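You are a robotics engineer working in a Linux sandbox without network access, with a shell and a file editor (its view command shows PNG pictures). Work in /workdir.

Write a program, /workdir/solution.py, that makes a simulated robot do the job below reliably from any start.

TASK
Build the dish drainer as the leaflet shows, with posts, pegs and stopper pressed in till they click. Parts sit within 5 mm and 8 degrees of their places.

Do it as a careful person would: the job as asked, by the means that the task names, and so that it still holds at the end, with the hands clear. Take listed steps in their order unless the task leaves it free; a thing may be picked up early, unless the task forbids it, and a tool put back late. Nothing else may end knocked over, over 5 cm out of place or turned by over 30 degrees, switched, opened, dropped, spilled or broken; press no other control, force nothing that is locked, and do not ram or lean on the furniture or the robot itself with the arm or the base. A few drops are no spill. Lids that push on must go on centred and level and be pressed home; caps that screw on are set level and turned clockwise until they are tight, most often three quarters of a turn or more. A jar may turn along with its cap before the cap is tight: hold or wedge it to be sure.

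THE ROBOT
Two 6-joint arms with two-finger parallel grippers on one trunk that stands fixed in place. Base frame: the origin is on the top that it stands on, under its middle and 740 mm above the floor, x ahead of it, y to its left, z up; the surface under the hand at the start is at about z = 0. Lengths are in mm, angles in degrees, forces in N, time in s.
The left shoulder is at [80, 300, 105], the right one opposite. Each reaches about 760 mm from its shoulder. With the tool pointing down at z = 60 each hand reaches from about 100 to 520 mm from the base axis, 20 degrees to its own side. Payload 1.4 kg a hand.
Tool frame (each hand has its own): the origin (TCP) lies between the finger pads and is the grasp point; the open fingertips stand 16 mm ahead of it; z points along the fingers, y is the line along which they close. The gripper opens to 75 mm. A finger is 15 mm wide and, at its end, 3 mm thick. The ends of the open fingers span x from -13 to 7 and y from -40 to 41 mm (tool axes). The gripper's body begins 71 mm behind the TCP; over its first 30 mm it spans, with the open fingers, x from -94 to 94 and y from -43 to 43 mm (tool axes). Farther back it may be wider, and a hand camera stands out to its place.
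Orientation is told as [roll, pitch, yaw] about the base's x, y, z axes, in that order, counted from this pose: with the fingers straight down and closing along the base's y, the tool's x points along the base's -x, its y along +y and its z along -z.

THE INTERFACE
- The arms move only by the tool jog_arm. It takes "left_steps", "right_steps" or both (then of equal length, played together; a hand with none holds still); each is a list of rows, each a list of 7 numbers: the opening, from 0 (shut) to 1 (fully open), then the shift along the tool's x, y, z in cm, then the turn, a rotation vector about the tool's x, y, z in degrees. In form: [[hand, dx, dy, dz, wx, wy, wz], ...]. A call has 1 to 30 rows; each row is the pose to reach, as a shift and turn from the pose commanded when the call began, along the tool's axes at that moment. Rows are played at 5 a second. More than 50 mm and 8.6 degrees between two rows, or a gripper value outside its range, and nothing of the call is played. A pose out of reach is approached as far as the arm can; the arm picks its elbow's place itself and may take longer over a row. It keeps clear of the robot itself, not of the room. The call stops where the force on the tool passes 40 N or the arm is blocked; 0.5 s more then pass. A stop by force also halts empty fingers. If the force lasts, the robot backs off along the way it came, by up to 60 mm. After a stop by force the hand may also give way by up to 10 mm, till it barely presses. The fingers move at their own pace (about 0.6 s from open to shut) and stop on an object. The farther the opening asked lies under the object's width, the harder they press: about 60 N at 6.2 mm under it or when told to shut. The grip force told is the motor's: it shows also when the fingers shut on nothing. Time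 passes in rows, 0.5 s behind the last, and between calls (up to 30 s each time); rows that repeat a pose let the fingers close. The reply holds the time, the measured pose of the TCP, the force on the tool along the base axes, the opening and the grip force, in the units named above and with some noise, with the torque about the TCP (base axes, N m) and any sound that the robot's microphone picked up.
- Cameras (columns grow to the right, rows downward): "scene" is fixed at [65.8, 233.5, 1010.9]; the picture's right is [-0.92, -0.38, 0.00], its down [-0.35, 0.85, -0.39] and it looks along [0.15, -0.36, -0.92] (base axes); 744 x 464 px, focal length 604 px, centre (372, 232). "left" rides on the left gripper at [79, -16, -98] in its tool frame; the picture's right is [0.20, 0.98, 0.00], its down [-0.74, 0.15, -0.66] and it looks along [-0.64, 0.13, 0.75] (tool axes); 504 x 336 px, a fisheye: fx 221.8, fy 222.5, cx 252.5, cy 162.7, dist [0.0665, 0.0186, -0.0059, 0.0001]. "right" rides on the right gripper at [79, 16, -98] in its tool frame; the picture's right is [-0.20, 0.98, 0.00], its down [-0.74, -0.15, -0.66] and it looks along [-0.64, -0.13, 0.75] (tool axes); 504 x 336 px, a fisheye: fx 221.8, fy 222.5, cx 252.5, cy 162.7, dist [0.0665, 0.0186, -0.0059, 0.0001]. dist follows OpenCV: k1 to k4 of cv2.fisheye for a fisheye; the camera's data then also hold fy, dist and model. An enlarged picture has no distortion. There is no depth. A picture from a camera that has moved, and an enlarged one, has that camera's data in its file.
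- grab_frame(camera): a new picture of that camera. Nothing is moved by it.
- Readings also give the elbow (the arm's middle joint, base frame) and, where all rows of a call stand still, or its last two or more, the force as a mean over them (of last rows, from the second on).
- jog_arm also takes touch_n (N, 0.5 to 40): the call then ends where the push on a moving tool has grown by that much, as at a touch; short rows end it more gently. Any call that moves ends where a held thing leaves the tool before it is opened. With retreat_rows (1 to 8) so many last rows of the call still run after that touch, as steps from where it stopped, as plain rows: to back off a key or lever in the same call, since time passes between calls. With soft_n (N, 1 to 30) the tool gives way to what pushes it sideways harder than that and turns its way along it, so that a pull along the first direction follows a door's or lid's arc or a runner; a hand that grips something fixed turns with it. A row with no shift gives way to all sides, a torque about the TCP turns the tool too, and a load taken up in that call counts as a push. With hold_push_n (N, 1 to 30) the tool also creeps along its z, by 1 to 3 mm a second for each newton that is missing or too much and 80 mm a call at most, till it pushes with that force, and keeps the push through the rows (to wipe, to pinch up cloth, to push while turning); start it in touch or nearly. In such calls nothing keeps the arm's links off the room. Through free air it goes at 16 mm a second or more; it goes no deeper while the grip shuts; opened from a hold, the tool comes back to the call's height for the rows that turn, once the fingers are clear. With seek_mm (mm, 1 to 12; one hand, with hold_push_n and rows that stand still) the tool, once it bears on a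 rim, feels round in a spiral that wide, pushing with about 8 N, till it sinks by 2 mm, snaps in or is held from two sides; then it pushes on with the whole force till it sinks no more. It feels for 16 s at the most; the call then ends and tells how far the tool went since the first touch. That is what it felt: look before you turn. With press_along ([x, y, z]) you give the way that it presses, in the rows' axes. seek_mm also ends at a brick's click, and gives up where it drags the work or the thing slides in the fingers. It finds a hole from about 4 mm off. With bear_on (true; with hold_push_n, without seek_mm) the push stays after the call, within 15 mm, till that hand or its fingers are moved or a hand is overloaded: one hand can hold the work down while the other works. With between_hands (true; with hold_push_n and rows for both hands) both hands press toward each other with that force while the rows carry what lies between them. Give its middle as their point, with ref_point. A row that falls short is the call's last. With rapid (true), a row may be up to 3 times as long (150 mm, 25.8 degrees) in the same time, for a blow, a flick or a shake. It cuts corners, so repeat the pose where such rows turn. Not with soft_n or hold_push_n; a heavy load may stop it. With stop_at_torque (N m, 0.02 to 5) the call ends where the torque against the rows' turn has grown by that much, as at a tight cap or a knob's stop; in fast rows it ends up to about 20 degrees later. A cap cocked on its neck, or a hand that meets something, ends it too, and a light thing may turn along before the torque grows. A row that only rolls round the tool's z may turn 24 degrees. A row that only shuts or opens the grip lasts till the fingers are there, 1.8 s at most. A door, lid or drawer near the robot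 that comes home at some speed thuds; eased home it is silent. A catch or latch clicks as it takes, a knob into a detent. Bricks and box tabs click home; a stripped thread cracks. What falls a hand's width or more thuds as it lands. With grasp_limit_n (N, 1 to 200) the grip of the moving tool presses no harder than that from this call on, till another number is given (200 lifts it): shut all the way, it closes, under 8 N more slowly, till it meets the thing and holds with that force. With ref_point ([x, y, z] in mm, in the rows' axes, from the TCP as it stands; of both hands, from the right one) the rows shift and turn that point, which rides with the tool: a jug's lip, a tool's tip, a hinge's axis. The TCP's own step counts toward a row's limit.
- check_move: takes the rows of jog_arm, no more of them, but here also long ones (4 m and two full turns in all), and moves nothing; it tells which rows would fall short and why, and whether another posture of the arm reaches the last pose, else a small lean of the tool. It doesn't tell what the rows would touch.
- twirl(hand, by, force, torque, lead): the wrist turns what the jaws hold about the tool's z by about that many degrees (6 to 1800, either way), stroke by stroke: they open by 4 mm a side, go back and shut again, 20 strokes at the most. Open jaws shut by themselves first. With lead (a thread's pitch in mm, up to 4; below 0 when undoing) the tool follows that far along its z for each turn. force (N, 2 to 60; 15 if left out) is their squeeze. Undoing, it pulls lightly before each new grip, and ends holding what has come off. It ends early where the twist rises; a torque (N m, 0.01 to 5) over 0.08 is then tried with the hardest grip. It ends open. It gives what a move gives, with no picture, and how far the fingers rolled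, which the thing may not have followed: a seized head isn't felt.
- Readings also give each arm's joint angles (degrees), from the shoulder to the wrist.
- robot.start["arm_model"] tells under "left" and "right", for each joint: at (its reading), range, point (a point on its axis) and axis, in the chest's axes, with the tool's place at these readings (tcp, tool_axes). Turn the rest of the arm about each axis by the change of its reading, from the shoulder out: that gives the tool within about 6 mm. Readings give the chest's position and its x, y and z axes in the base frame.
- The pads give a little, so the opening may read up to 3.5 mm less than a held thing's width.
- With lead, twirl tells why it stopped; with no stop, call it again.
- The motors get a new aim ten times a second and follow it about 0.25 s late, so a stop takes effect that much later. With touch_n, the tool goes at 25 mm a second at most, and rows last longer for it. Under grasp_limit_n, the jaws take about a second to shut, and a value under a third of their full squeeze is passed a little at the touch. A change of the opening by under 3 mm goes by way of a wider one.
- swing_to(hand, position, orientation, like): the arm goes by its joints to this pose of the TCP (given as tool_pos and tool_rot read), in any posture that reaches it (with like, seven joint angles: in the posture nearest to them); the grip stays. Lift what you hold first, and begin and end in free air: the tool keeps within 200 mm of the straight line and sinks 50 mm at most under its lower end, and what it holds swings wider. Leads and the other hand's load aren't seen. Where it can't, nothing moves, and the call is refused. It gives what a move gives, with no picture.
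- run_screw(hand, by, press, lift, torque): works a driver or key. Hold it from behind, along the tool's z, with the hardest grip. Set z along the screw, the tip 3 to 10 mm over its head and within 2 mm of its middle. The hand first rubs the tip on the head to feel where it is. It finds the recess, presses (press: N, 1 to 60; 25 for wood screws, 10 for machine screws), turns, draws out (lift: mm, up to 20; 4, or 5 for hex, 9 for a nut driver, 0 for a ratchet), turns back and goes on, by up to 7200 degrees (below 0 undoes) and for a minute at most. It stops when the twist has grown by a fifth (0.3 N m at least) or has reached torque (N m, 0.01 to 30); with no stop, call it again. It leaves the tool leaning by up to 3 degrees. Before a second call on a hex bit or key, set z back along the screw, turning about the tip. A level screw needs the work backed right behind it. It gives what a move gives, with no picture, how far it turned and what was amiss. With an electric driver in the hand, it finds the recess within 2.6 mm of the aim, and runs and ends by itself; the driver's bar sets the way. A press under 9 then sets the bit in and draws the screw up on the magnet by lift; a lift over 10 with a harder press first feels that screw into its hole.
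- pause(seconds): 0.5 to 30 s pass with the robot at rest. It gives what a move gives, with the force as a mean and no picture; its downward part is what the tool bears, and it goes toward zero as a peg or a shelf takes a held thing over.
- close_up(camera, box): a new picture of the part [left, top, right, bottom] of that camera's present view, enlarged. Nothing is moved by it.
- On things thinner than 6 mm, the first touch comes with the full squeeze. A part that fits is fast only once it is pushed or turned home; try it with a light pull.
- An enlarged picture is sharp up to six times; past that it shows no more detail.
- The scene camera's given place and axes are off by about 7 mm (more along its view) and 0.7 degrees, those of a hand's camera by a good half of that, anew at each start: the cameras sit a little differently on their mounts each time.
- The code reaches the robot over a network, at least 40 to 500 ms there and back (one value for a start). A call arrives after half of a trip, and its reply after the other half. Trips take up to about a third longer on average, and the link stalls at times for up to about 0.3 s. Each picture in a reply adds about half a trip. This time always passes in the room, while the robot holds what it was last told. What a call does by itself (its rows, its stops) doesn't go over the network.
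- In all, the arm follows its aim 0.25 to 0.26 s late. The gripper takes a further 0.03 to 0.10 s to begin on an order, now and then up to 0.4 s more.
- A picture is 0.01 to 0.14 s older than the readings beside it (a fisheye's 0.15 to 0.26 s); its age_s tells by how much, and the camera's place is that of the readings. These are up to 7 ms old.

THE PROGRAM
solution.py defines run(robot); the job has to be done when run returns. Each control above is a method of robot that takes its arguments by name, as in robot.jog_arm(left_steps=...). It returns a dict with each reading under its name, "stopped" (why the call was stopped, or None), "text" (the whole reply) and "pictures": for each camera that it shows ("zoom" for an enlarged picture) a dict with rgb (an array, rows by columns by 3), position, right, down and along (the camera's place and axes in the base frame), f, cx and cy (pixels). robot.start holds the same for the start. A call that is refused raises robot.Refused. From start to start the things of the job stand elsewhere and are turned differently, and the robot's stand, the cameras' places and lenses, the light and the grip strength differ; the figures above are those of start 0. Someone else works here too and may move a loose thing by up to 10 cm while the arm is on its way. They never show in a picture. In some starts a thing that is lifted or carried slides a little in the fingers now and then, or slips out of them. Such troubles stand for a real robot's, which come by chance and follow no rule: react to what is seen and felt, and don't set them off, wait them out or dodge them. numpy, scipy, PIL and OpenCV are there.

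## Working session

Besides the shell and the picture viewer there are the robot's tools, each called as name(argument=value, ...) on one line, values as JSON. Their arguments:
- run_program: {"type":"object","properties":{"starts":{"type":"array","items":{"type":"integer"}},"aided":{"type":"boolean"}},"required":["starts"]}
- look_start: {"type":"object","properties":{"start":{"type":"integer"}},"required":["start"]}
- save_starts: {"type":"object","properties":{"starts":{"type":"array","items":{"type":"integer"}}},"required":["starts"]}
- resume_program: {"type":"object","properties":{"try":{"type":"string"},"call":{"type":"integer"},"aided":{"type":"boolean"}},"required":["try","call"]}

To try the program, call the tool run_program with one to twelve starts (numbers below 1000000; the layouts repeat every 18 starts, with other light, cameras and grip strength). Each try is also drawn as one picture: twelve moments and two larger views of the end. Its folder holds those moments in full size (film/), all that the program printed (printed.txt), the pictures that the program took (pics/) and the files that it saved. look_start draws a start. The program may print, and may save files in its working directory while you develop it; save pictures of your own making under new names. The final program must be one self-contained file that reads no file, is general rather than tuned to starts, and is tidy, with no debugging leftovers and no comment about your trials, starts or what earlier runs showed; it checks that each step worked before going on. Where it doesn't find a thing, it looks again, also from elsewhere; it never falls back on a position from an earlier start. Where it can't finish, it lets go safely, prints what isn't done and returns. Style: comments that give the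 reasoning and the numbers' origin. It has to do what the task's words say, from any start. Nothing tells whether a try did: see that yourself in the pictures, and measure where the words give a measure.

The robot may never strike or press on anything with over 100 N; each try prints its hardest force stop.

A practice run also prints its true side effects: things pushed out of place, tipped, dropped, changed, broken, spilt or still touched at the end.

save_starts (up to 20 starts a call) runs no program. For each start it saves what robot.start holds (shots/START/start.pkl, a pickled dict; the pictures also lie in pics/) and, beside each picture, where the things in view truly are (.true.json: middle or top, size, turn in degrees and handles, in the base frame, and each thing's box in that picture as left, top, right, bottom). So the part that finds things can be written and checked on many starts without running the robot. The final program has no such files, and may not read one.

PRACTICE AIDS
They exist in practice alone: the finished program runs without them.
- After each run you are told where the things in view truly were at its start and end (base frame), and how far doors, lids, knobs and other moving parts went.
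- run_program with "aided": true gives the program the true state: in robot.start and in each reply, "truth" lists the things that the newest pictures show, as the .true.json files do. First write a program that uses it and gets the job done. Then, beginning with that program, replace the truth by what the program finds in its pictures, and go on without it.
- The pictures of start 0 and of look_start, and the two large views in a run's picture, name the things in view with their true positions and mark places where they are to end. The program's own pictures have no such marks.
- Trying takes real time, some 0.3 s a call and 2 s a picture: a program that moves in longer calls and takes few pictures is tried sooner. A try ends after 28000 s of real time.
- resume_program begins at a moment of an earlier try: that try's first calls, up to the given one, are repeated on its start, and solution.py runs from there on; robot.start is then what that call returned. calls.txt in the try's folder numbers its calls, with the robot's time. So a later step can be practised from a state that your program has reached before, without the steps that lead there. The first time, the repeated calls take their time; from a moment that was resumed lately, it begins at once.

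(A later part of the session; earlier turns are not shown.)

```bash
cd /workdir && cat src/j_job.py
```

```text
# ---------------------------------------------------------------- setting a part in

class Insertion:
    """Brings the part that a hand holds over its seat, aims by eye, and lowers it."""

    def __init__(self, job, hand, seat):
        self.job, self.hand, self.seat = job, hand, seat
        self.arm, self.part, self.tray = hand.arm, hand.arm.held, job.world.tray
        self.kind, self.depth = self.part.kind, DEPTH[self.part.kind]
        self.helper = None  # the other hand, once its camera watches too
        self.clicks = hand.clicks

    def clicked(self):
        return self.hand.clicks > self.clicks

    def at(self, height):
        """The tool's pose with the part that high above its seat."""
        return raised(self.tray.pose() @ self.seat, height) @ inv(self.part.relative())

    def misses(self):
        """Where each of the part's feet or holes is, seen from its place."""
        return apply(inv(self.tray.pose() @ self.seat) @ self.part.pose(), TIPS[self.kind]) - TIPS[self.kind]

    def height(self):
        return self.misses()[:, 2].max()

    def doubt(self):
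        """By how many mm the sideways misses are unsure."""
        belief, tray, part = self.job.world.belief, self.tray, self.part
        _, J = belief.slope(lambda x: inv(tray.pose(x)) @ part.pose(x), np.union1d(tray.own, part.unknowns()), belief.x)
        return max(math.sqrt(np.trace(moved_to(J @ belief.P @ J.T, pose(-tip))[:2, :2])) for tip in TIPS[self.kind])

    def watched(self):
        """The points for a second camera: a part's foot, or a rail's ends, the one far from its own camera first."""
        tips = apply(self.part.pose(), TIPS[self.kind])
        if self.kind not in RAILS:
            return [tips.mean(0)]
        return sorted(tips, key=lambda tip: -np.linalg.norm(tip - self.arm.camera.pose()[:3, 3]))

    def hover(self):
        hand = self.hand
        hand.grasp = hand.grasp.moved(inv(self.part.relative()))
        costs, turns = rate_putting(self.job.world, self.arm, self.part, self.seat, [hand.grasp], ease=3.0)
        log(' put cost', costs)  # dbg
        if not np.isfinite(costs[0]):
            raise Trouble('no room to set in the ' + self.kind)
        self.seat = self.seat @ turns[0]
        self.job.draw_near(hand, lambda: self.at(self.depth + HOVER), self.tray)

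    def measure(self, shot, load=True, close=False):
        """Measures the tray and, with `load`, the held part."""
        job, tray, part = self.job, self.tray, self.part
        pins = [post for post in job.world.all('post') if post.home and self.kind in RAILS]
        own = shot.arm is self.arm
        fit = job.observe(shot, tray, None if close else STRAYED, pins, 0.4 if own else 0.5)
        if own and fit.denies():
            tray.lose()
            raise Trouble('the tray has been moved')
        if load and own:
            job.observe(shot, part, in_hand(SLID, part), least=0.4)
        elif load and not job.observe(shot, part, least=0.55).shows(0.55) and self.kind not in RAILS:
            job.observe(shot, part, in_hand(SLID, part), least=0.7)  # its own camera sees it edge-on and may have erred
        show(job, shot)  # dbg

    def measure_above(self):
        """A rail's ends stick out from under the hand, so the scene camera's close-ups can show them."""
        scene = self.job.look('scene')
        for point in self.watched():
            if scene.shows(point + ring(14, 0, 8)).mean() > 0.6:
                self.measure(self.job.zoom(scene, point, 60), close=True)
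        log(' above', np.round(self.misses(), 1).tolist(), round(self.doubt(), 2))  # dbg

    def measure_aside(self):
        """One camera is unsure along its line of sight; the other hand's looks across that line."""
        job, other, point = self.job, self.job.other(self.hand), self.watched()[0]
        if self.helper:
            shot = job.look(other.name)
        else:
            own = self.arm.camera.pose()[:3, 3]
            shot = job.view(point, 280.0, [other], own) or job.view(point, 420.0, [other], own)
        if shot:
            self.helper = other
            job.correct(shot)
            if self.kind in RAILS:
                self.measure(shot)
            self.measure(job.zoom(shot, point, 55), close=True)
        log(' aside', np.round(self.misses(), 1).tolist(), round(self.doubt(), 2), bool(shot))  # dbg

    def aim(self):
        """Comes down to just over the rim till the camera finds it well within the catch; tells whether it may go in."""
        for turn in range(4):
            # A rail's far end may hang lower than it seems and drag on its pin, so each try stays higher.
            clear = self.depth + 4 + (2 + 2 * turn) * (self.kind in RAILS)
            self.hand.approach(self.at(clear + HOVER - 4), self.at(clear))
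            log(' aim ', np.round(self.misses(), 1).tolist())  # dbg
            if self.hand.force()[2] > 12:  # it touches already, so it hangs lower in the fingers than it seemed
                log(' touches', self.hand.force())  # dbg
                self.part.loosen(in_hand(SLID, self.part))
                return False
            # So near the dark hole, the part's own outline is misleading.
            self.measure(self.job.look(self.hand.name), load=False)
            log(' tips', np.round(self.misses(), 1).tolist(), round(self.doubt(), 2))  # dbg
            miss = np.linalg.norm(self.misses()[:, :2], axis=1).max() / CATCH[self.kind]
            if miss < 0.6 + 0.1 * turn:
                break
        return miss < 2

    def press(self, feel):
        """Pushes a plug, a hoop or a cup in; tells whether it is home."""
        hand, plugged = self.hand, self.kind in PLUGGED

        def home():
            return self.clicked() if plugged else self.height() < 4

        def on_rim():
            return not home() and self.height() > 9

        hand.sink(self.height() - (self.depth - 3))
        log(' sunk', np.round(self.misses(), 1).tolist(), hand.force())  # dbg
        hand.push(5, 9)  # lightly at first: a hard push on the rim bends the wrist aside and drags the tray
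        log(' pushed', np.round(self.misses(), 1).tolist(), hand.force(), home())  # dbg
        if self.kind == 'cup' and not home():  # it hangs on a corner; a wider search would twist it in the fingers
            hand.push(6, 10, seek_mm=2)
            log(' sought', np.round(self.misses(), 1).tolist(), hand.force(), home())  # dbg
        elif feel and on_rim():
            hand.push(8, 10, seek_mm=5)
            log(' sought', np.round(self.misses(), 1).tolist(), hand.force(), home())  # dbg
        for force in (20, 28, 30) if plugged else (8, 12):
            if not home() and not on_rim():
                hand.push(force, 5)
        return home()

    def thread(self):
        """Lowers a rail onto its two pins; tells whether both went in.

        An end that rests on its pin makes too little force to be felt, so the cameras check.
        """
        self.hand.sink(self.misses()[:, 2].mean() - (self.depth - 12))
        self.arm.set_slack([0.3, 0.3, 0.3, 1.2, 1.2, 1.0])
        self.measure(self.job.look(self.hand.name))
        self.measure_above()
        if self.helper:
            self.measure(self.job.look(self.helper.name))
        misses = self.misses()
        log(' half', np.round(misses, 1).tolist(), self.hand.force())  # dbg
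        self.arm.set_slack(Arm.SLACK)
        entered = misses[:, 2].max() < self.depth - 6 and np.abs(misses[:, :2]).max() < 5
        if entered and misses[:, 2].min() > EARLY[self.kind] + 1:
            self.hand.sink(misses[:, 2].min() - EARLY[self.kind])
        return entered

    def back_out(self):
        """Lifts the part for another try; tells whether it came free. A plug that doesn't is fast, click or no click."""
        self.hand.anchor()
        height = self.depth + HOVER - min(self.misses()[:, 2].min(), self.depth - 6)
        return self.job.lift(self.hand, height, doubtful=self.kind in PLUGGED and self.height() < 6)

    def release(self):
        job, hand, part = self.job, self.hand, self.part
        back = hand.grasp.moved(inv(part.relative())).back
        proven = self.kind in PLUGGED and self.clicked()
        hand.let_go()
        part.put(self.tray, self.seat, CLICKED if self.kind in PLUGGED else IN_HOLE[self.kind])
        part.home = True
        if self.kind not in RAILS:
            hand.anchor()
        hand.line(self.arm.pose() @ pose((0, 0, -back)), rest=0 if proven else 4)
        self.tray.loosen(NUDGED)
        if not proven:
            shot = job.look(hand.name)
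            job.observe(shot, self.tray, STRAYED, least=0.4)
            job.verify(shot, part)
            show(job, shot)  # dbg

    def run(self):
        hand, part = self.hand, self.part
        self.hover()
        for attempt in range(4):
            self.tray.loosen(NUDGED)
            part.loosen(in_hand(0.3 * GRIPPED, part))
            self.measure(self.job.look(hand.name))
            log(' tips', np.round(self.misses(), 1).tolist(), round(self.doubt(), 2))  # dbg
            if self.kind in RAILS:
                self.measure_above()
            if attempt or self.doubt() > max(0.6 * CATCH[self.kind], 0.95):
                self.measure_aside()
            shift, turn = gap(hand.grasp.G, inv(part.relative()))
            if shift > 8 or turn > 6:  # it has slid, so the hand needs another posture
                self.hover()
                self.measure(self.job.look(hand.name), load=False)
            home = self.aim() and (self.thread() if self.kind in RAILS else self.press(feel=attempt > 0))
            log(' in', np.round(self.misses(), 1).tolist(), hand.force(), home)  # dbg
            if home or not self.back_out():
                return self.release()
        raise Trouble('the %s does not go in' % self.kind)


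# ---------------------------------------------------------------- the job

class Job(Lookout):
    def loaded(self):
        return next((hand for hand in self.hands.values() if hand.arm.held), None)

    def verify(self, shot, part):
        if self.observe(shot, part, least=0.4).denies():
            part.lose()
            raise Trouble('the %s is not in its seat' % part.kind)

    def lift(self, hand, height, doubtful, rest=4):
        """Raises the held part; tells whether it came free. If the tray comes along, both are set down again."""
        there, tray = hand.arm.pose(), self.world.tray
        hand.line(raised(there, height), rest=4 if doubtful else rest)
        if doubtful and self.observe_loose(self.look(hand.name), tray, 0.4).denies():
            log(' STUCK')  # dbg
            hand.line(there, rest=0)
            tray.loosen(3 * NUDGED)
            return False
        return True

    def sight(self, hand, part):
        """Measures a part that stands in front of the hand, and what it stands in."""
        shot, board = self.look(hand.name), part.parent
        if isinstance(board, Arm):
            self.correct(shot)
            part.loosen(spread(2.5, 1.0))  # the two arms' errors don't cancel
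            self.observe(shot, part, spread(7, 4))
            if part.kind == 'stopper':  # too little of it shows beside the giver's fingers
                shot = self.zoom(shot, part.middle(part.pose()), 45)
                self.observe(shot, part)
            show(self, shot)  # dbg
            return
        if board:
            board.loosen(NUDGED)
            if self.observe_loose(shot, board, 0.4).denies():
                board.lose()
                raise Trouble('the %s has been moved' % board.kind)
            fit = self.observe(shot, part)
        else:
            self.correct(shot, but=part)
            part.loosen(level(NUDGED, part.pose()))
            fit = self.observe_loose(shot, part)
        self.review(shot, [part, board], 300)
        show(self, shot)  # dbg
        # A part that is merely hidden is taken where it was last seen, if the open fingers allow for the doubt.
        if not fit.shows() and (fit.total >= 10 or self.world.doubt(hand.arm, hand.arm.true_angles(), part) > 3.5):
            part.lose()
        if self.missing():
            raise Trouble('not where it was: ' + ', '.join(t.kind for t in self.missing()))

    def take(self, plan):
        """Picks a part up, or takes it over from the other hand."""
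        part, grasp, arm, back, at = plan.part, plan.grasp, plan.arm, plan.back, plan.at
        hand, giver, opening = self.hands[arm.name], self.loaded(), plan.opening(self.world)
        log('PLAN', part.kind, arm.name, round(plan.cost, 1), grasp.G[:3, 3], grasp.G[:3, 2], part.pose()[:3, 3], part.pose()[:3, 2], round(opening - grasp.width), 'HANDOVER' if giver else '')  # dbg
        if giver:
            self.go(giver, plan.giving)
            shot = self.look(giver.name)
            self.correct(shot)
            self.observe(shot, part, in_hand(SLID, part), least=0.4)
            show(self, shot)  # dbg
        hand.fingers(opening)
        self.draw_near(hand, lambda: at(back), part)
        for _ in range(3):
            self.sight(hand, part)
            log(' pre', twist(arm.pose(), at(back)) * [1, 1, 1, 57, 57, 57])  # dbg
            shift, turn = gap(arm.pose(), at(back))
            if shift < 7 and turn < 3:
                break
            hand.line(at(back))
        for turn in range(3):
            hand.approach(at(back - 2), at(), 3.5)  # slowly, since the joints trail their aims unequally
            off = twist(arm.pose(), at())
            log(' at', off * [1, 1, 1, 57, 57, 57], hand.force())  # dbg
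            if np.abs(off[:3] / [2.5 if part.kind in PLUGGED else 4.5, 1.8, 2.0]).max() < 1 + 0.3 * turn:
                break
        height, on_tray = lift_of(part), part.astray and (np.abs((inv(self.world.tray.pose()) @ part.pose())[:2, 3]) < 170).all()
        hand.fingers(0.0)
        off = twist(arm.pose(), at())
        log(' shut', arm.opening, off * [1, 1, 1, 57, 57, 57], hand.force())  # dbg
        if not max(grasp.width - 5, 0.6) < arm.opening < grasp.width + 3:  # the pads give by up to 3.5 mm
            hand.fingers(max(opening, min(arm.opening + 8, 75)))
            hand.line(at(back), rest=0)
            if not giver:
                part.lose()
            raise Trouble('the fingers missed the ' + part.kind)
        # The pads centre and square what they grip; only a hoop can swing round its tube.
        held = nudged(np.eye(4), off * [1, 0, 1, part.kind == 'hoop', 1, 0]) @ inv(grasp.G)
        part.put(arm, held, 0.0)
        part.loosen(in_hand(GRIPPED + 0.15 * SLID * bool(giver or part.astray), part))
        arm.held, hand.grasp = part, grasp
        if giver:
            giver.let_go()
            giver.line(giver.arm.pose() @ pose((0, 0, -giver.grasp.back - 20)), rest=0)
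        elif not self.lift(hand, height, on_tray, rest=0):
            hand.let_go()
            part.lose()
            raise Trouble('the %s is caught in the tray' % part.kind)

    def choose(self, kind, seat, tried):
        """A plan for one of the parts of that kind: a stray one first, else the first of a row."""
        world = self.world
        parts = [p for p in world.all(kind) if p.known and not p.home]
        loose = [p for p in parts if p.parent in (None, world.tray)]
        if world.occupant(world.tray, seat):  # it has to come out and be pressed in properly
            parts = loose = [world.occupant(world.tray, seat)]
        rows = [([p], 0, 0.0) for p in parts if p not in loose]
        for group, handovers, ease in [(loose, 0, 0.0), (loose, 2, 0.0), *rows, (parts, 2, 0.0), (parts, 2, 3.0), (parts, 2, 7.0)]:
            plans = [plan_picking(world, p, seat, handovers, ease, tried) for p in group]
            if any(plans):
                plan = min(filter(None, plans), key=lambda option: option.cost)
                tried.append((plan.arm, plan.grasp))
                return plan
        raise DeadEnd('no way to take the ' + kind)

    def regrasp(self, seat, tried):
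        """Stands the held part on the table or passes it from hand to hand, till it is held so that it can be set in."""
        stood = False
        for _ in range(4):
            hand = self.loaded()
            arm, part = hand.arm, hand.arm.held
            held = hand.grasp.moved(inv(part.relative()))
            if np.isfinite(rate_putting(self.world, arm, part, seat, [held], ease=3.0)[0][0]):
                return
            if not stood and self.set_down(standing=True):
                stood, plan = True, self.choose(part.kind, seat, tried)
            else:
                plan = plan_handover(self.world, arm, held, seat)
            if plan is None:
                raise Trouble('no way to hand over the ' + part.kind)
            self.take(plan)

    def set_down(self, standing):
        """Leaves the held part on an empty piece of the table; tells whether there was a way to."""
        hand = self.loaded()
        arm, part = hand.arm, hand.arm.held
        if standing and part.kind not in STEADY or plan_unloading(self.world, arm, standing) is None:
            return False
        shot = self.look(hand.name)
        self.observe(shot, part, in_hand(SLID, part), least=0.4)
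        T = plan_unloading(self.world, arm, standing)
        if T is None:
            return False
        log('SET DOWN', standing, T[:3, 3], T[:3, 2])  # dbg
        self.go(hand, angles(arm.base, raised(T, 50)))
        self.correct(self.look(hand.name))
        hand.approach(raised(T, 25), T)
        there, back = part.pose(), hand.grasp.moved(inv(part.relative())).back
        hand.let_go()
        if standing:
            part.put(None, flat(*there[:2, 3], yaw_of(there)), 4 * NUDGED)
        else:
            part.lose()
        hand.line(arm.pose() @ pose((0, 0, -back)), rest=0)
        return True

    def unload(self):
        if self.loaded() and not (self.set_down(standing=True) or self.set_down(standing=False)):
            raise Trouble('no room to put down the ' + self.loaded().arm.held.kind)

    def mount(self, kind, seat):
        """Gets a part of that kind into that seat, and starts over from what it sees whenever a step fails."""
        tried, troubles, failures = [], [], 0  # failures counts those with the part in the hand
        for attempt in range(7):
            try:
                if attempt:
                    for hand in self.hands.values():
                        hand.withdraw()
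                if failures >= 2:
                    self.unload()
                shot = self.look('scene')
                self.review(shot)
                show(self, shot)  # dbg
                if self.missing():
                    for hand in self.hands.values():
                        hand.rise(190)
                    self.look_round(self.overview())
                if self.loaded() and self.loaded().arm.held.kind != kind:
                    self.unload()
                    continue
                if self.world.done(seat) or not self.world.tray.known:
                    return
                if not self.loaded():
                    self.take(self.choose(kind, seat, tried))
                self.regrasp(seat, tried)
                return Insertion(self, self.loaded(), seat).run()
            except Trouble as why:
                print('%s: %s' % (kind, why))
                log('TROUBLE', why); mark(self, 'trouble')  # dbg
                failures = failures + 1 if self.loaded() else 0
                troubles.append(str(why))
                if isinstance(why, DeadEnd):
                    raise
                if troubles.count(str(why)) == 4:
                    return

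    def inspect(self):
        """Looks whether the parts that sit loosely are still in their seats; in case of doubt, also from another side."""
        world, eye = self.world, None
        doubted = [part for part in world.standing_in(world.tray) if part.kind not in PLUGGED]
        for _ in range(2):
            shot = self.view(apply(world.tray.pose(), (0, 0, 50)), 340.0, unlike=eye)
            if not shot or not self.observe_loose(shot, world.tray, 0.4).shows(0.4):
                return
            fits = [self.observe(shot, part, least=0.4) for part in doubted]
            show(self, shot)  # dbg
            doubted = [part for part, fit in zip(doubted, fits) if (fit.denies() if eye is None else not fit.shows(0.4))]
            if not doubted:
                return
            eye = shot.pose()[:3, 3]
        for part in doubted:
            part.lose()

    def open_seats(self):
        return [(kind, seat) for kind, seat in SEATS if not self.world.done(seat)]

    def fill(self, seats):
        """Mounts a part in each of these seats, if what carries it is there. Returns those with no way to take their part."""
        carriers, put_off = {'long rail': ['post'], 'short rail': ['post', 'long rail']}, []
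        for kind, seat in seats:
            if self.world.tray.given_up:
                raise Trouble('there is no tray')
            if not any(other in carriers.get(kind, []) for other, _ in self.open_seats()):
                try:
                    self.mount(kind, seat)
                except DeadEnd:
                    put_off.append((kind, seat))
                mark(self, 'done %d %s' % ([s is seat or gap(s, seat)[0] < 1 for _, s in SEATS].index(True), kind))  # dbg
        return put_off

    def build(self):
        """The leaflet's steps in their order; then once more for what the inspection finds amiss."""
        for _ in range(2):
            for thing in self.world.things:
                thing.given_up &= thing is self.world.leaflet
            put_off = []  # a part that is hemmed in may be free once the next step has taken its neighbours away
            for step in dict(self.open_seats()):
                put_off = self.fill(put_off + [(kind, seat) for kind, seat in self.open_seats() if kind == step])
            if self.world.tray.known:
                self.inspect()
            if not self.open_seats():
                break

    def finish(self):
        """Leaves the hands empty, drawn in and well above the work."""
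        if self.loaded():
            self.loaded().withdraw()
            self.unload()
        for hand in self.hands.values():
            hand.rise(190)
        for hand in self.hands.values():
            self.park(hand, 10 * hand.arm.side)


def run(robot):
    job = Job(robot)
    for step in (job.survey, job.build, job.finish):
        try:
            step()
        except Trouble as why:
            print('Stopped:', why)
    undone = [kind for kind, _ in job.open_seats()]
    print('Not mounted: ' + ', '.join(undone) if undone else 'The dish drainer is built.')
```

```bash
cd /workdir && cat src/f_find.py; sed -n 1,110p runs/040_start148/log.txt | cut -c1-220
```

```text
# ---------------------------------------------------------------- finding things
# A picture is laid flat onto the table, where a thing's footprint is sought by its colour. Each
# such guess then has to pass a fit of the thing's edges.

CELL = 3.0
GRID = np.stack(np.meshgrid(np.arange(-150, 750, CELL), np.arange(-900, 650, CELL), indexing='ij'), -1)
ON_TABLE = spread((40, 40, 0.2), (0.1, 0.1, 20))
LYING = spread((7, 7, 1), (0.7, 0.7, 6))
TUMBLED = spread((7, 7, 8), (9, 9, 8))
APART = spread(0.7, 0.3)  # how far two cameras disagree about a pose
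CLOSE = 400.0  # from this near, a picture tells whether a part stands in a hole
LEAST_SHARE = {'leaflet': 0.5, 'rack': 0.45, 'holder': 0.42, 'long rail': 0.75, 'short rail': 0.75}


def from_above(shot, image, z):
    """The image laid onto the level z; 0 where that level isn't seen, or only at a flat angle."""
    points = np.dstack([GRID, np.full(GRID.shape[:2], float(z))])
    steep = unit(points - shot.pose()[:3, 3])[..., 2] < -0.3
    return look_up(image.astype(np.float32), shot.pixels(points)) * (shot.shows(points) & steep)


def unexplained(world, shot, colour=None):
    """The pixels that neither the robot nor a known thing (of that colour, if one is given) accounts for."""
    mask = shot.blocked.astype(np.uint8)
    back = inv(shot.pose())
    robot = Shape('black', [apply(T, block(h[0] + r, h[1] + r, -h[2] - r, h[2] + r))
                            for T, h, r in FEET['left'] + FEET['right'] + MAST[1:]] + [turned((52, 0), (52, 40))])
    shapes = [(shape, T) for _, shape, T in world.standing() if colour is None or shape.colour in (colour, 'paper', 'blue')]
    for shape, T in shapes + [(robot, np.eye(4))]:
        for _, _, uv in silhouettes(shot.view, shape, back @ T):
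            cv2.fillPoly(mask, [uv], 1, shift=4)
            cv2.polylines(mask, [uv], True, 1, 3, shift=4)
    return mask == 0


def colour_from_above(world, shot, colour, z, free):
    top = from_above(shot, shot.view.colour(colour) * free, z) * (GRID[..., 1] < world.left_edge())
    if colour == 'white':  # the table may shine as brightly, so only brighter than its surroundings counts
        light = from_above(shot, shot.view.img.min(-1), z)
        around = cv2.medianBlur(np.clip(light * 100, 0, 255).astype(np.uint8), 27) / 100
        top *= soft(light / np.maximum(around, 0.4), 1.05, 1.3)
    return top.astype(np.float32)


def footprints(top, shape, rest=np.eye(4), most=3, span=180):
    """Poses at which the shape, resting so and seen from above, fills with the score in `top` and its border doesn't."""
    corners = [apply(rest, piece)[:, :2] for piece in shape.pieces]
    reach = int(max(np.linalg.norm(c, axis=1).max() for c in corners)) + 14
    plan = np.zeros((2 * reach + 1, 2 * reach + 1), np.uint8)  # 1 mm a pixel
    for c in corners:
        cv2.fillPoly(plan, [cv2.convexHull(np.round(c + reach).astype(np.int32))], 1)
    outside = cv2.distanceTransform(1 - plan, cv2.DIST_L2, 3) - cv2.distanceTransform(plan, cv2.DIST_L2, 3)
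    n = int(reach / CELL)
    cells = np.stack(np.meshgrid(*[np.arange(-n, n + 1) * CELL] * 2, indexing='ij'), -1)
    best, best_yaw = np.zeros(top.shape, np.float32), np.zeros(top.shape)
    # From one turn to the next, the far ends move by a third of the shape's thickness.
    for yaw in np.arange(0, span, np.clip(math.degrees(-0.65 * outside.min() / reach), 2, 6)):
        out = look_up(outside, cells @ rz(yaw)[:2, :2] + reach)
        inner, border = soft(out, 1, -2), soft(out, 1, 4) * soft(out, 12, 9)
        score = cv2.filter2D(top, -1, (inner / inner.sum() - 0.6 * border / border.sum()).astype(np.float32),
                             borderType=cv2.BORDER_CONSTANT)
        best_yaw[score > best] = yaw
        best = np.maximum(best, score)
    found, box = [], np.abs(np.vstack(corners)).max(0) + [0, 9]
    while len(found) < most and best.max() > 0.25:
        at = np.unravel_index(best.argmax(), best.shape)
        found.append(flat(*GRID[at], best_yaw[at]))
        best[(np.abs((GRID - GRID[at]) @ found[-1][:2, :2]) < box).all(-1)] = 0
    return found


def patches(shot, score, z, least, most):
    """Middles, on the level z, of the patches whose area as seen (mm²) lies between the bounds."""
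    _, _, stats, middles = cv2.connectedComponentsWithStats((score > 0.5).astype(np.uint8))
    found = []
    for k in 1 + np.argsort(-stats[1:, cv2.CC_STAT_AREA])[:60]:
        p = shot.on_level(middles[k], z)
        area = stats[k, cv2.CC_STAT_AREA] * (np.linalg.norm(p - shot.pose()[:3, 3]) / shot.view.f[0]) ** 2
        if least < area < most and -130 < p[0] < 720 and -900 < p[1] < 650:
            found.append(p)
    return found


def standing_poses(world, shot, kind, free):
    """Where this picture suggests a thing of that kind, standing on the table as it was laid out."""
    view, shape = shot.view, SHAPES[kind]
    if kind == 'leaflet':  # it stands behind the tray
        return [flat(world.tray.pose()[0, 3] + 135, world.tray.pose()[1, 3] + y) for y in (-120, -40, 40, 120)]
    if kind == 'cup':
        return [flat(p[0], p[1], yaw) for p in patches(shot, view.colour('pink') * free, 45, 900, 16000)[:2]
                for yaw in range(0, 180, 30)]
    if kind == 'stopper':
        return [flat(p[0], p[1]) for p in patches(shot, view.colour('black') * free, 22, 170, 1000)
                if world.right_edge() + 5 < p[1] < world.left_edge()][:8]
    if kind in RAILS:
        return footprints(colour_from_above(world, shot, 'white', RAIL, free), shape)
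    if kind == 'rack':  # the hoops cut the wood into stripes
        top = cv2.morphologyEx(colour_from_above(world, shot, 'wood', 25, free), cv2.MORPH_CLOSE, np.ones((7, 7), np.uint8))
        return [T @ flat(x, 0) for T in footprints(top, shape, most=1) for x in (0, -30, 30)]
    if kind in ('tray', 'holder'):
        colours, z = (['teal'], 12) if kind == 'tray' else (['wood', 'yellow', 'purple'], 21)
        top = sum(colour_from_above(world, shot, colour, z, free) for colour in colours)
        return [T @ flat(0, 0, turn) for T in footprints(top, shape, most=2) for turn in (0, 180)]
    return []


def fallen_poses(world, shot, kind, free):
    """Where this picture suggests a part of that kind that has toppled."""
    found = []
    for rest in FALLEN.get(kind, []):
        height = apply(rest, np.vstack(SHAPES[kind].pieces))[:, 2].max()
        top = colour_from_above(world, shot, SHAPES[kind].colour, 0.6 * height, free)
        found += [T @ flat(0, 0, turn) @ rest for T in footprints(top, SHAPES[kind], rest, 2, 360) for turn in (0, 180)]
    return found


def whole(world, shot, thing, T):
    """Whether enough of the thing is in sight at pose T to tell it from look-alikes."""
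    if thing.kind in RAILS and T[2, 2] > 0.7:  # rails differ only in length: both holes must show, and white all between
        hole = TIPS[thing.kind][0, 0]
        points = apply(T, [[(x, 0, RAIL) for x in (-hole, *np.linspace(10 - hole, hole - 10, 40), hole)]])
        light = look_up(shot.view.img.min(-1), shot.pixels(points))[0]
        dips = sorted([light[0] / light[2], light[-1] / light[-3]])  # a far hole is blurred and paler
        return bool(shot.shows(points).all() and dips[0] < 0.8 and dips[1] < 0.9
                    and (np.abs(np.diff(np.log(light[1:-1] + 0.05))) < 0.15).all())
    for part in world.standing_in(thing):  # a row of like parts also fits when it is off by one
        S = inv(shot.pose()) @ T @ part.relative()
        fit = refine(shot.view, Body(part.shape), S, S, spread(0.6, 1.5), (), shot.blocked, (2, 2))
        if fit.share < 0.2 and thing is not world.tray:
            return False
    corners = np.vstack(thing.shape.pieces)
    return shot.shows(apply(T, corners)).mean() > {'leaflet': 0.2, 'tray': 0.45}.get(thing.kind, 0.7)


def search_holes(world, shot, part):
    """A part that was dropped may have fallen into a hole or onto its pins."""
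    doubt = IN_HOLE[part.kind] + spread((0, 0, 1.2), 0)  # a plug that hasn't clicked sits higher
    for board, seat in world.free_places(part):
        there = board.pose() @ seat
        if np.linalg.norm((there - part.last)[:2, 3]) < 50 and gap(there, shot.pose())[0] < CLOSE:
            part.put(board, seat, doubt)
            fit = world.match(shot, part)
            log('  try hole', part.kind, there[:3, 3], round(fit.share, 2), fit.count)  # dbg
            if fit.share > 0.62 and fit.count >= 15:
                world.accept(shot, part, fit)
                part.home = board is world.tray and part.kind not in PLUGGED
                return True
            part.parent, part.local = None, None
    return False


def supposed(world, shot, thing, T, cov):
    """The fit of a thing that is supposed to be near pose T."""
    thing.put(None, T, 0 * cov)
    fit = world.match(shot, thing, along=world.standing_in(thing), cov=cov)
    there = shot.pose() @ fit.T
    if any(t is not thing and t.known and gap(t.pose(), there)[0] < 15 for t in world.all(thing.kind)):
        return Fit(fit.T)  # that is its twin
    return fit


def search(world, shot, thing):
    """Looks for a thing as it was laid out. A likely one that isn't in plain view is noted as a hint."""
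    kind, best = thing.kind, None
    doubt = spread((30, 50, 3), (0.7, 1, 2)) if kind == 'leaflet' else spread((7, 7, 4), (0.7, 0.7, 6))
    for T in standing_poses(world, shot, kind, unexplained(world, shot)):
        fit = supposed(world, shot, thing, T, doubt)
        there, merit = shot.pose() @ fit.T, fit.count * fit.share ** 2
        if fit.share > 0.4: log('  try', kind, T[:3, 3], '->', there[:3, 3], round(yaw_of(there)), round(fit.share, 2), fit.count)  # dbg
        if fit.share <= LEAST_SHARE.get(kind, 0.6) or fit.count < 9:
            continue
        if not whole(world, shot, thing, there):
            thing.hint = max(thing.hint, (merit, thing.middle(there)), key=lambda hint: hint[0])
        elif best is None or merit > best[0]:  # it stays flat on the table, whatever the camera's error makes of it
            best = merit, fit, flat(*there[:2, 3], yaw_of(there))
            if fit.share > 0.85 and kind not in ('cup', 'leaflet'):
                break
    thing.local = None
    if best is not None:
        thing.put(None, best[2], ON_TABLE)
        if kind != 'leaflet':  # only an obstacle, and not measured well enough to correct a camera
            world.accept(shot, thing, best[1])
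    return thing.known


def rests(world, part, T):
    """Whether the part at pose T touches something and sinks into nothing."""
    balls = carried(T, part_balls(part.kind))
    solids = FEET['left'] + FEET['right'] + [s for t in world.known() if t is not part for s in placed(t.kind, t.pose())]
    return -4.5 < min((balls[:, 2] - balls[:, 3]).min(), solid_gaps(balls, solids).min()) < 7


def cross_check(world, part, T, cov, shots):
    """Refines a supposed pose by each picture in turn. Returns it, its covariance, and how each picture fits it."""
    for shot in shots:
        fit = supposed(world, shot, part, T, cov + APART)
        if fit.shows():
            T, cov = shot.pose() @ fit.T, np.linalg.inv(np.linalg.inv(cov + APART) + fit.info)
    return T, cov, [supposed(world, shot, part, T, APART) for shot in shots]


def search_stray(world, shot, part):
    """Looks for a part that may lie in any way. One picture leaves that open, so two from different sides have to agree."""
    if search_holes(world, shot, part):
        return True
    kind, eye, free = part.kind, shot.pose()[:3, 3], unexplained(world, shot, part.shape.colour)
    poses = standing_poses(world, shot, kind, free) + fallen_poses(world, shot, kind, free)
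    # It may lie on the table, which is likeliest, or on other things, or be about where it was.
    leads = [(T, level(LYING, T), 1.0) for T in poses] + [(part.last, level(TUMBLED, part.last), 0.85)]
    leads += [(pose((eye - T[:3, 3]) * 14 / eye[2]) @ T, level(TUMBLED, T), 0.85) for T in poses]
    shares = [fit.share * fit.shows(0.55) for fit in (supposed(world, shot, part, T, cov) for T, cov, _ in leads)]
    fresh = [leads[k] for k in np.argsort([-s * lead[2] for s, lead in zip(shares, leads)])[:6] if shares[k]]
    shots, rated = [shot] + part.shots[:2], []
    for guess, doubt, favour in part.leads + fresh:
        T, cov, fits = cross_check(world, part, guess, doubt, shots)
        seen = [(s, fit) for s, fit in zip(shots, fits) if fit.total >= 10]
        if favour == 1:  # it stays on the table, whatever the cameras' errors make of it
            T = flat(*T[:2, 3], yaw_of(T @ inv(guess)), guess[2, 3]) @ pose(R=guess[:3, :3])
        if seen and rests(world, part, T) and not any(fit.denies() for fit in fits):
            sides = np.array([unit(s.pose()[:3, 3] - T[:3, 3]) for s, fit in seen if fit.shows(0.6)]).reshape(-1, 3)
            sure = (sides @ sides.T < 0.95).any() and any(whole(world, s, part, T) for s, _ in seen)
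            rated.append((favour * np.mean([fit.share for _, fit in seen]) + 0.15 * sure, sure, cov, (T, doubt, favour)))
        log('  lead', kind, T[:3, 3], T[:3, 2], favour, [(round(fit.share, 2), fit.total) for fit in fits], rests(world, part, T), rated and rated[-1][3][0] is T and rated[-1][:2])  # dbg
    rated.sort(key=lambda option: -option[0])
    part.local, part.leads = None, [lead for merit, _, _, lead in rated[:3] if merit > 0.5]
    if part.leads:
        merit, sure, cov, (T, _, _) = rated[0]
        part.shots, part.hint = [shot.frozen()] + part.shots, (merit, part.middle(T))
        if sure:
            part.put(None, T, cov + 2 * APART)
            part.shots, part.leads = [], []
    return part.known


def find_jars(world, shot):
    """The neighbouring kit's jars, by their blue lids."""
    for p in patches(shot, shot.view.colour('blue') * ~shot.blocked, JAR_LID, 1300, 6000):
        if p[0] < 600 and unit(p - shot.pose()[:3, 3])[2] < -0.5:
            world.jar_rays = world.rays_to([jar for jar in world.jars if np.linalg.norm(jar - p) > 50] + [p])


def find_wall(world, shot):
    """The table ends at a wall on the right, about along x. The wall is yellower than the table."""
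    img = shot.view.img
    seen = from_above(shot, unexplained(world, shot) & (np.ptp(img, axis=-1) < 0.25 * img.max(-1)), 0) > 0.99
    warmth = from_above(shot, (img[..., 1] - img[..., 2]) / (img[..., 1] + 0.05), 0)
    rows = (GRID[:, 0, 0] > -60) & (GRID[:, 0, 0] < 600)
    x, y = GRID[rows, 0, 0] - 300, GRID[0, 3:-3, 1]
    both = (seen[:, :-6] & seen[:, 6:])[rows] & (y < BASES['right'][1] - 110)
    if world.jars:  # they stand in for the wall's foot where that is hidden
        expected = np.median(world.jars, 0)[1] - BENCH
        world.wall_rays = world.rays_to([(100, expected + 5, 0), (500, expected + 5, 0)])
        both &= np.abs(y - expected) < 45
    steps = np.clip(warmth[:, :-6] - warmth[:, 6:], -0.05, 0.05)[rows] * both
    best = 0.02 if world.jars else 0.012  # a weaker step may be the table's own mottling
    for slope in np.linspace(-0.04, 0.04, 9):
        columns = np.clip(np.arange(len(y)) + np.round(slope * x / CELL).astype(int)[:, None], 0, len(y) - 1)
        step = np.take_along_axis(steps, columns, 1).sum(0) / (np.take_along_axis(both, columns, 1).sum(0) + 30)
        step *= 1 - 25 * slope ** 2  # a short piece of wall tells little about its direction
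        if step.max() > best:
            best = step.max()
            middle = y[(np.abs(y - y[step.argmax()]) < 20) & (step > 0.7 * best)].mean()
            world.wall_rays = world.rays_to([(300 + d, middle + slope * d, 0) for d in (-200, 200)])
    log('  wall', world.wall, best, world.jars)  # dbg
[0 1]   wall [array([ 100. , -735.5,    0. ]), array([ 500. , -731.5,    0. ])] 0.04023476640862155 [array([262.8 ,  56.99, 105.  ]), array([349.25,  56.73, 105.  ]), array([435.43,  56.94, 105.  ])]
[2 5]   route 2 0 10.6 [10.56 40.  ] [189.16 264.55] 267 False
[3 8]   route 1 0 40.0 [40. 40.] [189.26 169.62] 190 False
[5 13]   route 1 0 40.0 [40. 40.] [169.67 169.62] 170 False
[6 17]   route 1 0 40.0 [40. 40.] [261.51 264.55] 265 False
[8 22]   wall [array([ 100., -735.,    0.]), array([ 500., -735.,    0.])] 0.04036950490560876 [array([262.36,  56.67, 105.  ]), array([349.25,  56.71, 105.  ]), array([435.38,  56.84, 105.  ])]
[8 23]   try tray [ 357. -360.    0.] -> [ 353.45 -358.4     4.51] 87 0.48 212
[8 23]   try tray [ 357. -360.    0.] -> [ 353.17 -358.78    4.16] -93 0.81 359
[8 25]   try leaflet [ 481.79 -479.51    0.  ] -> [ 480.36 -357.78    5.25] -1 1.0 158
[8 25]   try leaflet [ 481.79 -399.51    0.  ] -> [ 480.46 -357.8     5.09] -1 1.0 158
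[8 26]   try leaflet [ 481.79 -319.51    0.  ] -> [ 480.56 -357.84    4.92] -1 1.0 158
[8 26]   try leaflet [ 481.79 -239.51    0.  ] -> [ 480.63 -357.85    4.79] -1 1.0 158
[8 29]   try holder [405. -15.   0.] -> [400.48 -15.04  -0.85] 0 0.64 133
[8 30]   try holder [405. -15.   0.] -> [401.17 -14.99  -0.61] -180 0.43 86
[8 31]   try holder [255. -15.   0.] -> [266.76 -16.45   1.57] 1 0.43 96
[8 32]   try holder [255. -15.   0.] -> [267.21 -16.5    1.85] -179 0.49 116
[8 35]   try rack [ 318. -618.    0.] -> [ 325.63 -623.32    2.3 ] 19 0.89 371
[8 37]   try long rail [ 132. -141.    0.] -> [ 131.74 -139.51    0.02] 97 0.66 51
[8 38]   try long rail [ 399. -162.    0.] -> [ 398.96 -161.42    0.02] 178 0.69 59
[8 38]   try long rail [ 201. -327.    0.] -> [ 201.97 -325.29   -0.49] 87 1.0 65
[8 39]   try short rail [ 339. -159.    0.] -> [ 338.76 -159.44   -0.23] 178 1.0 59
[8 41]   try short rail [ 135. -168.    0.] -> [ 135.05 -165.88    0.1 ] 97 0.9 56
[8 41]   try short rail [ 417. -102.    0.] -> [ 416.26 -102.95   -0.34] 1 1.0 58
[8 41]   try cup [  78.25 -580.03    0.  ] -> [  79.21 -581.76   -0.28] 12 0.54 29
[8 41]   try cup [  78.25 -580.03    0.  ] -> [  78.6  -581.72    0.58] 25 0.67 37
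[8 42]   try cup [  78.25 -580.03    0.  ] -> [  79.04 -577.38   -0.39] 56 0.47 27
[8 42]   try cup [  78.25 -580.03    0.  ] -> [  77.52 -578.92   -0.32] 106 0.51 27
[8 42]   try cup [  78.25 -580.03    0.  ] -> [  76.91 -578.97   -0.87] 123 0.91 48
[8 42]   try cup [  78.25 -580.03    0.  ] -> [  78.71 -578.08   -0.22] 139 0.65 35
[8 42]   try cup [  21.1  -450.71    0.  ] -> [  13.67 -453.52   -0.55] -1 0.45 25
[8 42]   try cup [  21.1  -450.71    0.  ] -> [  18.27 -449.4    -0.45] 48 0.85 46
[8 43]   try cup [  21.1  -450.71    0.  ] -> [  20.02 -448.03   -0.6 ] 58 0.93 51
[8 43]   try cup [  21.1  -450.71    0.  ] -> [  19.85 -448.68   -1.14] 63 0.95 52
[8 43]   try cup [  21.1  -450.71    0.  ] -> [  22.67 -446.17   -0.22] 149 0.47 27
[8 43]   try cup [  78.03 -579.99    0.  ] -> [  79.03 -581.87   -0.26] 12 0.55 29
[8 43]   try cup [  78.03 -579.99    0.  ] -> [  78.4  -581.74    0.59] 26 0.67 38
[8 44]   try cup [  78.03 -579.99    0.  ] -> [  78.4  -576.84   -0.39] 55 0.53 30
[8 44]   try cup [  78.03 -579.99    0.  ] -> [  77.45 -578.66   -0.38] 106 0.56 29
[8 44]   try cup [  78.03 -579.99    0.  ] -> [  76.63 -578.9    -0.85] 122 0.94 49
[8 44]   try cup [  78.03 -579.99    0.  ] -> [  78.33 -577.85   -0.22] 138 0.68 36
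[8 45]   try stopper [  24.9  -115.83    0.  ] -> [  26.37 -115.69    0.1 ] 0 0.83 15
[8 46]  look at [ 201.97 -325.29    6.51] ['holder', 'long rail', 'long rail']
[8 46]   route 1 0 29.8 [40.   30.34] [264.54 243.33] 274 False
[9 55]    lag [ 0.26 -0.27  0.44 -0.12  0.51  0.33] [-1.  1. -1. -1.  1. -1.] band [0.12 0.2  0.25 0.4  0.38 0.6 ] bias [0. 0. 0. 0. 0. 0.] [-1.1  3.6 -2.2]
[10 59]   see left tray 0.66 264 [26.79 18.05 30.15 -0.04 -3.74  3.52] [ 346.67 -365.7     0.  ] True
[10 59]   see left rack 0.7 147 [-0.83  0.76  0.8  -0.03  0.06 -0.07] [ 328.1  -629.49    0.03] True
[10 59]   see left stopper 0.0 0 [0. 0. 0. 0. 0. 0.] [  20.81 -126.63   -0.  ] False
[10 68]   try long rail [ 198. -327.    0.] -> [ 196.38 -336.23    0.3 ] 87 1.0 99
[10 70]   try long rail [ 132. -201.    0.] -> [ 135.17 -235.      2.03] 97 1.0 119
[10 70]  look at [400.48 -15.08   9.65] ['holder']
[10 71]   route 1 0 40.0 [40. 40.] [169.07 229.33] 229 False
[11 76]    lag [-0.22 -0.03  0.02  0.03 -0.27 -0.13] [ 1.  1. -1.  1. -1.  1.] band [0.12 0.2  0.25 0.4  0.38 0.6 ] bias [0. 0. 0. 0. 0. 0.] [-4.5 -1.2 -3.3]
[12 79]   see right long rail 0.81 25 [ 9.23 21.24  2.82  5.24 -4.41  9.05] [ 197.   -336.58    0.01] True
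[12 79]   see right long rail 0.05 5 [ 4.78 -0.8  -0.72 -0.25 -0.29 -0.28] [ 135.42 -236.76    0.03] False
[12 79]   see right short rail 0.14 10 [-0.47 -6.02  0.9  -0.73  0.07 -0.37] [ 331.64 -168.82   -0.  ] False
[12 79]   see right short rail 0.09 8 [ 0.8   3.94  1.21  0.5  -0.07 -0.23] [ 407.84 -111.88   -0.  ] False
[12 79]   see right cup 0.0 0 [0. 0. 0. 0. 0. 0.] [  16.36 -460.98   -0.  ] False
[12 79]   see right stopper 0.0 0 [0. 0. 0. 0. 0. 0.] [  19.79 -127.92   -0.  ] False
[12 81]   try holder [441. -75.   0.] -> [437.34 -75.86 -10.33] -5 0.62 164
[12 82]   route 1 0 40.0 [40. 40.] [235.62 169.62] 236 False
[13 85]   route 1 0 25.2 [30.83 25.21] [229.53 246.11] 246 False
[14 91]    lag [-0.17 -0.15  0.28 -0.37 -0.43 -0.3 ] [ 1.  1. -1.  1. -1.  1.] band [0.07 0.15 0.16 0.42 0.48 0.53] bias [ 0.09 -0.1   0.15 -0.04  0.18  0.12] [-1.2  3.1 -2.9]
[15 94]   see left tray 0.81 107 [ 7.04  0.42  9.88  0.59 -0.9  -0.15] [ 345.02 -367.88   -0.01] True
[15 95]   see left holder 0.33 30 [-4.72 21.67  1.17  0.16  0.04  0.21] [444.04 -53.05  -0.01] False
[15 95]   see left long rail 1.0 52 [ 0.22  0.58  0.39  0.07  0.07 -0.1 ] [ 195.36 -338.78    0.05] True
[15 95]   see left short rail 1.0 71 [-0.31  0.03 -0.36  0.04 -0.04  0.02] [ 331.53 -171.95   -0.03] True
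[15 95]   see left short rail 1.0 74 [ 0.51 -0.47 -0.5  -0.04  0.05 -0.08] [ 408.7  -115.21   -0.02] True
[15 96]   route 1 0 39.7 [39.76 40.  ] [169.79 195.4 ] 195 False
[16 100]    lag [ 0.13  0.15 -0.2   0.12 -0.08 -0.02] [-1. -1.  1. -1. -1.  1.] band [0.12 0.2  0.25 0.4  0.38 0.6 ] bias [0. 0. 0. 0. 0. 0.] [1.  0.4 1.3]
[17 102]   see right tray 0.11 58 [-0.82 -1.49 -0.09 -0.02  0.24 -0.18] [ 345.94 -366.86   -0.  ] False
[17 103]   see right rack 0.02 2 [ 0.45  0.64 -0.76  0.07  0.01 -0.  ] [ 326.88 -631.34   -0.01] False
[17 103]   see right long rail 0.66 76 [-8.88 14.76 -2.46  0.23  0.96  0.65] [ 186.21 -339.32    0.06] True
[17 103]   see right long rail 0.06 5 [ 0.41 -0.08 -0.43 -0.02  0.05 -0.03] [ 127.32 -238.46    0.01] False
[18 106]   review scene holder 0.17 80
[18 106]   see scene holder 0.17 14 [ 0.6  -1.23 -0.12 -0.01 -0.   -0.04] [440.92 -41.96  -0.  ] False
[18 106]   LOST holder
[18 107]   route 1 0 22.9 [24.96 40.  ] [243.39 264.55] 276 False
[19 113]   route 1 0 37.7 [40.   38.47] [197.49 169.62] 197 False
[21 120]   route 1 0 38.5 [38.78 38.5 ] [170.39 169.62] 170 False
[22 124]   route 1 0 40.0 [40. 40.] [261.95 264.55] 265 False
[24 128]   see scene tray 0.78 306 [-0.12 -0.32  0.54 -0.01  0.03 -0.04] [ 336.31 -370.33   -0.01] True
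[24 129]   see scene rack 0.92 384 [-0.17  0.1   0.29 -0.02  0.08 -0.02] [ 313.61 -634.33   -0.01] True
[24 129]   see scene long rail 0.89 49 [ 0.   -0.18 -0.12  0.01 -0.01 -0.02] [ 186.34 -339.17    0.07] True
[24 129]   see scene long rail 0.87 46 [-0.1  -0.12 -0.11 -0.   -0.   -0.03] [ 127.51 -238.29    0.01] True
[24 129]   see scene short rail 1.0 59 [ 0.01  0.05 -0.06  0.   -0.01  0.01] [ 324.85 -174.57   -0.04] True
[24 129]   see scene short rail 1.0 58 [-0.06  0.05 -0.06 -0.    0.01  0.02] [ 402.6  -119.27   -0.01] True
[24 129]   see scene cup 0.96 55 [ 0.17  0.21 -0.02  0.01 -0.01 -0.77] [   3.11 -460.27   -0.  ] True
[24 129]   see scene cup 0.91 50 [-0.1  -0.14 -0.12 -0.01 -0.01  0.42] [  58.9  -592.07   -0.  ] True
[24 129]   see scene stopper 0.83 15 [ 0.    0.02 -0.01  0.   -0.    0.  ] [  13.73 -127.39   -0.  ] True
[24 130]   try holder [312. -27.   0.] -> [347.14 -26.57   4.36] 0 0.88 181
[24 131] PLAN stopper right 1.6 [ 0.  0. 38.] [ 0.34  0.   -0.94] [  13.87 -127.58   -0.  ] [-0. -0.  1.] 18 
[25 134]  near 6.6 13.4
[25 135]   route 1 0 29.0 [38.02 29.31] [169.75 114.52] 170 False
[27 142]    lag [ 0.4   0.23 -0.11 -0.31  0.2   0.63] [ 1. -1.  1. -1. -1. -1.] band [0.09 0.17 0.21 0.38 0.4  0.6 ] bias [ 0.04  0.05 -0.07  0.04 -0.03 -0.01] [-0.1  0.8  1.9]
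[28 145]   see right stopper 0.0 0 [0. 0. 0. 0. 0. 0.] [  13.87 -127.58   -0.  ] False
[28 145]   route 1 0 13.4 [30.65 13.39] [114.43  66.19] 114 False
[29 148]    lag [-0.56 -0.23  0.09  0.03 -0.1  -0.24] [ 1.  1.  1. -1.  1.  1.] band [0.17 0.12 0.19 0.44 0.36 0.48] bias [ 0.19  0.13 -0.11 -0.07  0.04  0.19] [1.4 2.1 0.9]
[30 151]   see right stopper 0.0 0 [0. 0. 0. 0. 0. 0.] [  13.87 -127.58   -0.  ] False
[30 152] TROUBLE not where it was: stopper
[30 152] MARK trouble
[36 161]   route 1 0 40.0 [40. 40.] [263.79 264.55] 265 False
[37 163]   route 1 0 27.0 [27.02 38.36] [190.31 169.62] 190 False
[39 169]   route 1 0 38.4 [38.8  38.36] [170.6  169.62] 171 False
[40 174]   route 1 0 40.0 [40. 40.] [266.28 264.55] 266 False
[42 178]   see scene tray 0.79 306 [-0.06 -0.19  0.31 -0.    0.01 -0.02] [ 336.61 -370.23   -0.  ] True
[42 178]   see scene holder 0.88 182 [-0.08  0.03  0.14  0.04  0.01 -0.01] [350.05 -26.77  -0.  ] True
[42 178]   see scene rack 0.91 381 [-0.12  0.06  0.19 -0.01  0.05 -0.02] [ 314.25 -634.44   -0.  ] True
[42 178]   see scene long rail 0.92 49 [ 0.02 -0.06 -0.07 -0.   -0.01 -0.01] [ 186.83 -339.31    0.07] True
[42 178]   see scene long rail 0.87 47 [-0.07 -0.01 -0.03 -0.   -0.   -0.01] [ 127.92 -238.61    0.  ] True
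[42 178]   see scene short rail 1.0 59 [ 0.01  0.03 -0.03  0.   -0.01 -0.  ] [ 325.17 -174.77   -0.05] True
```

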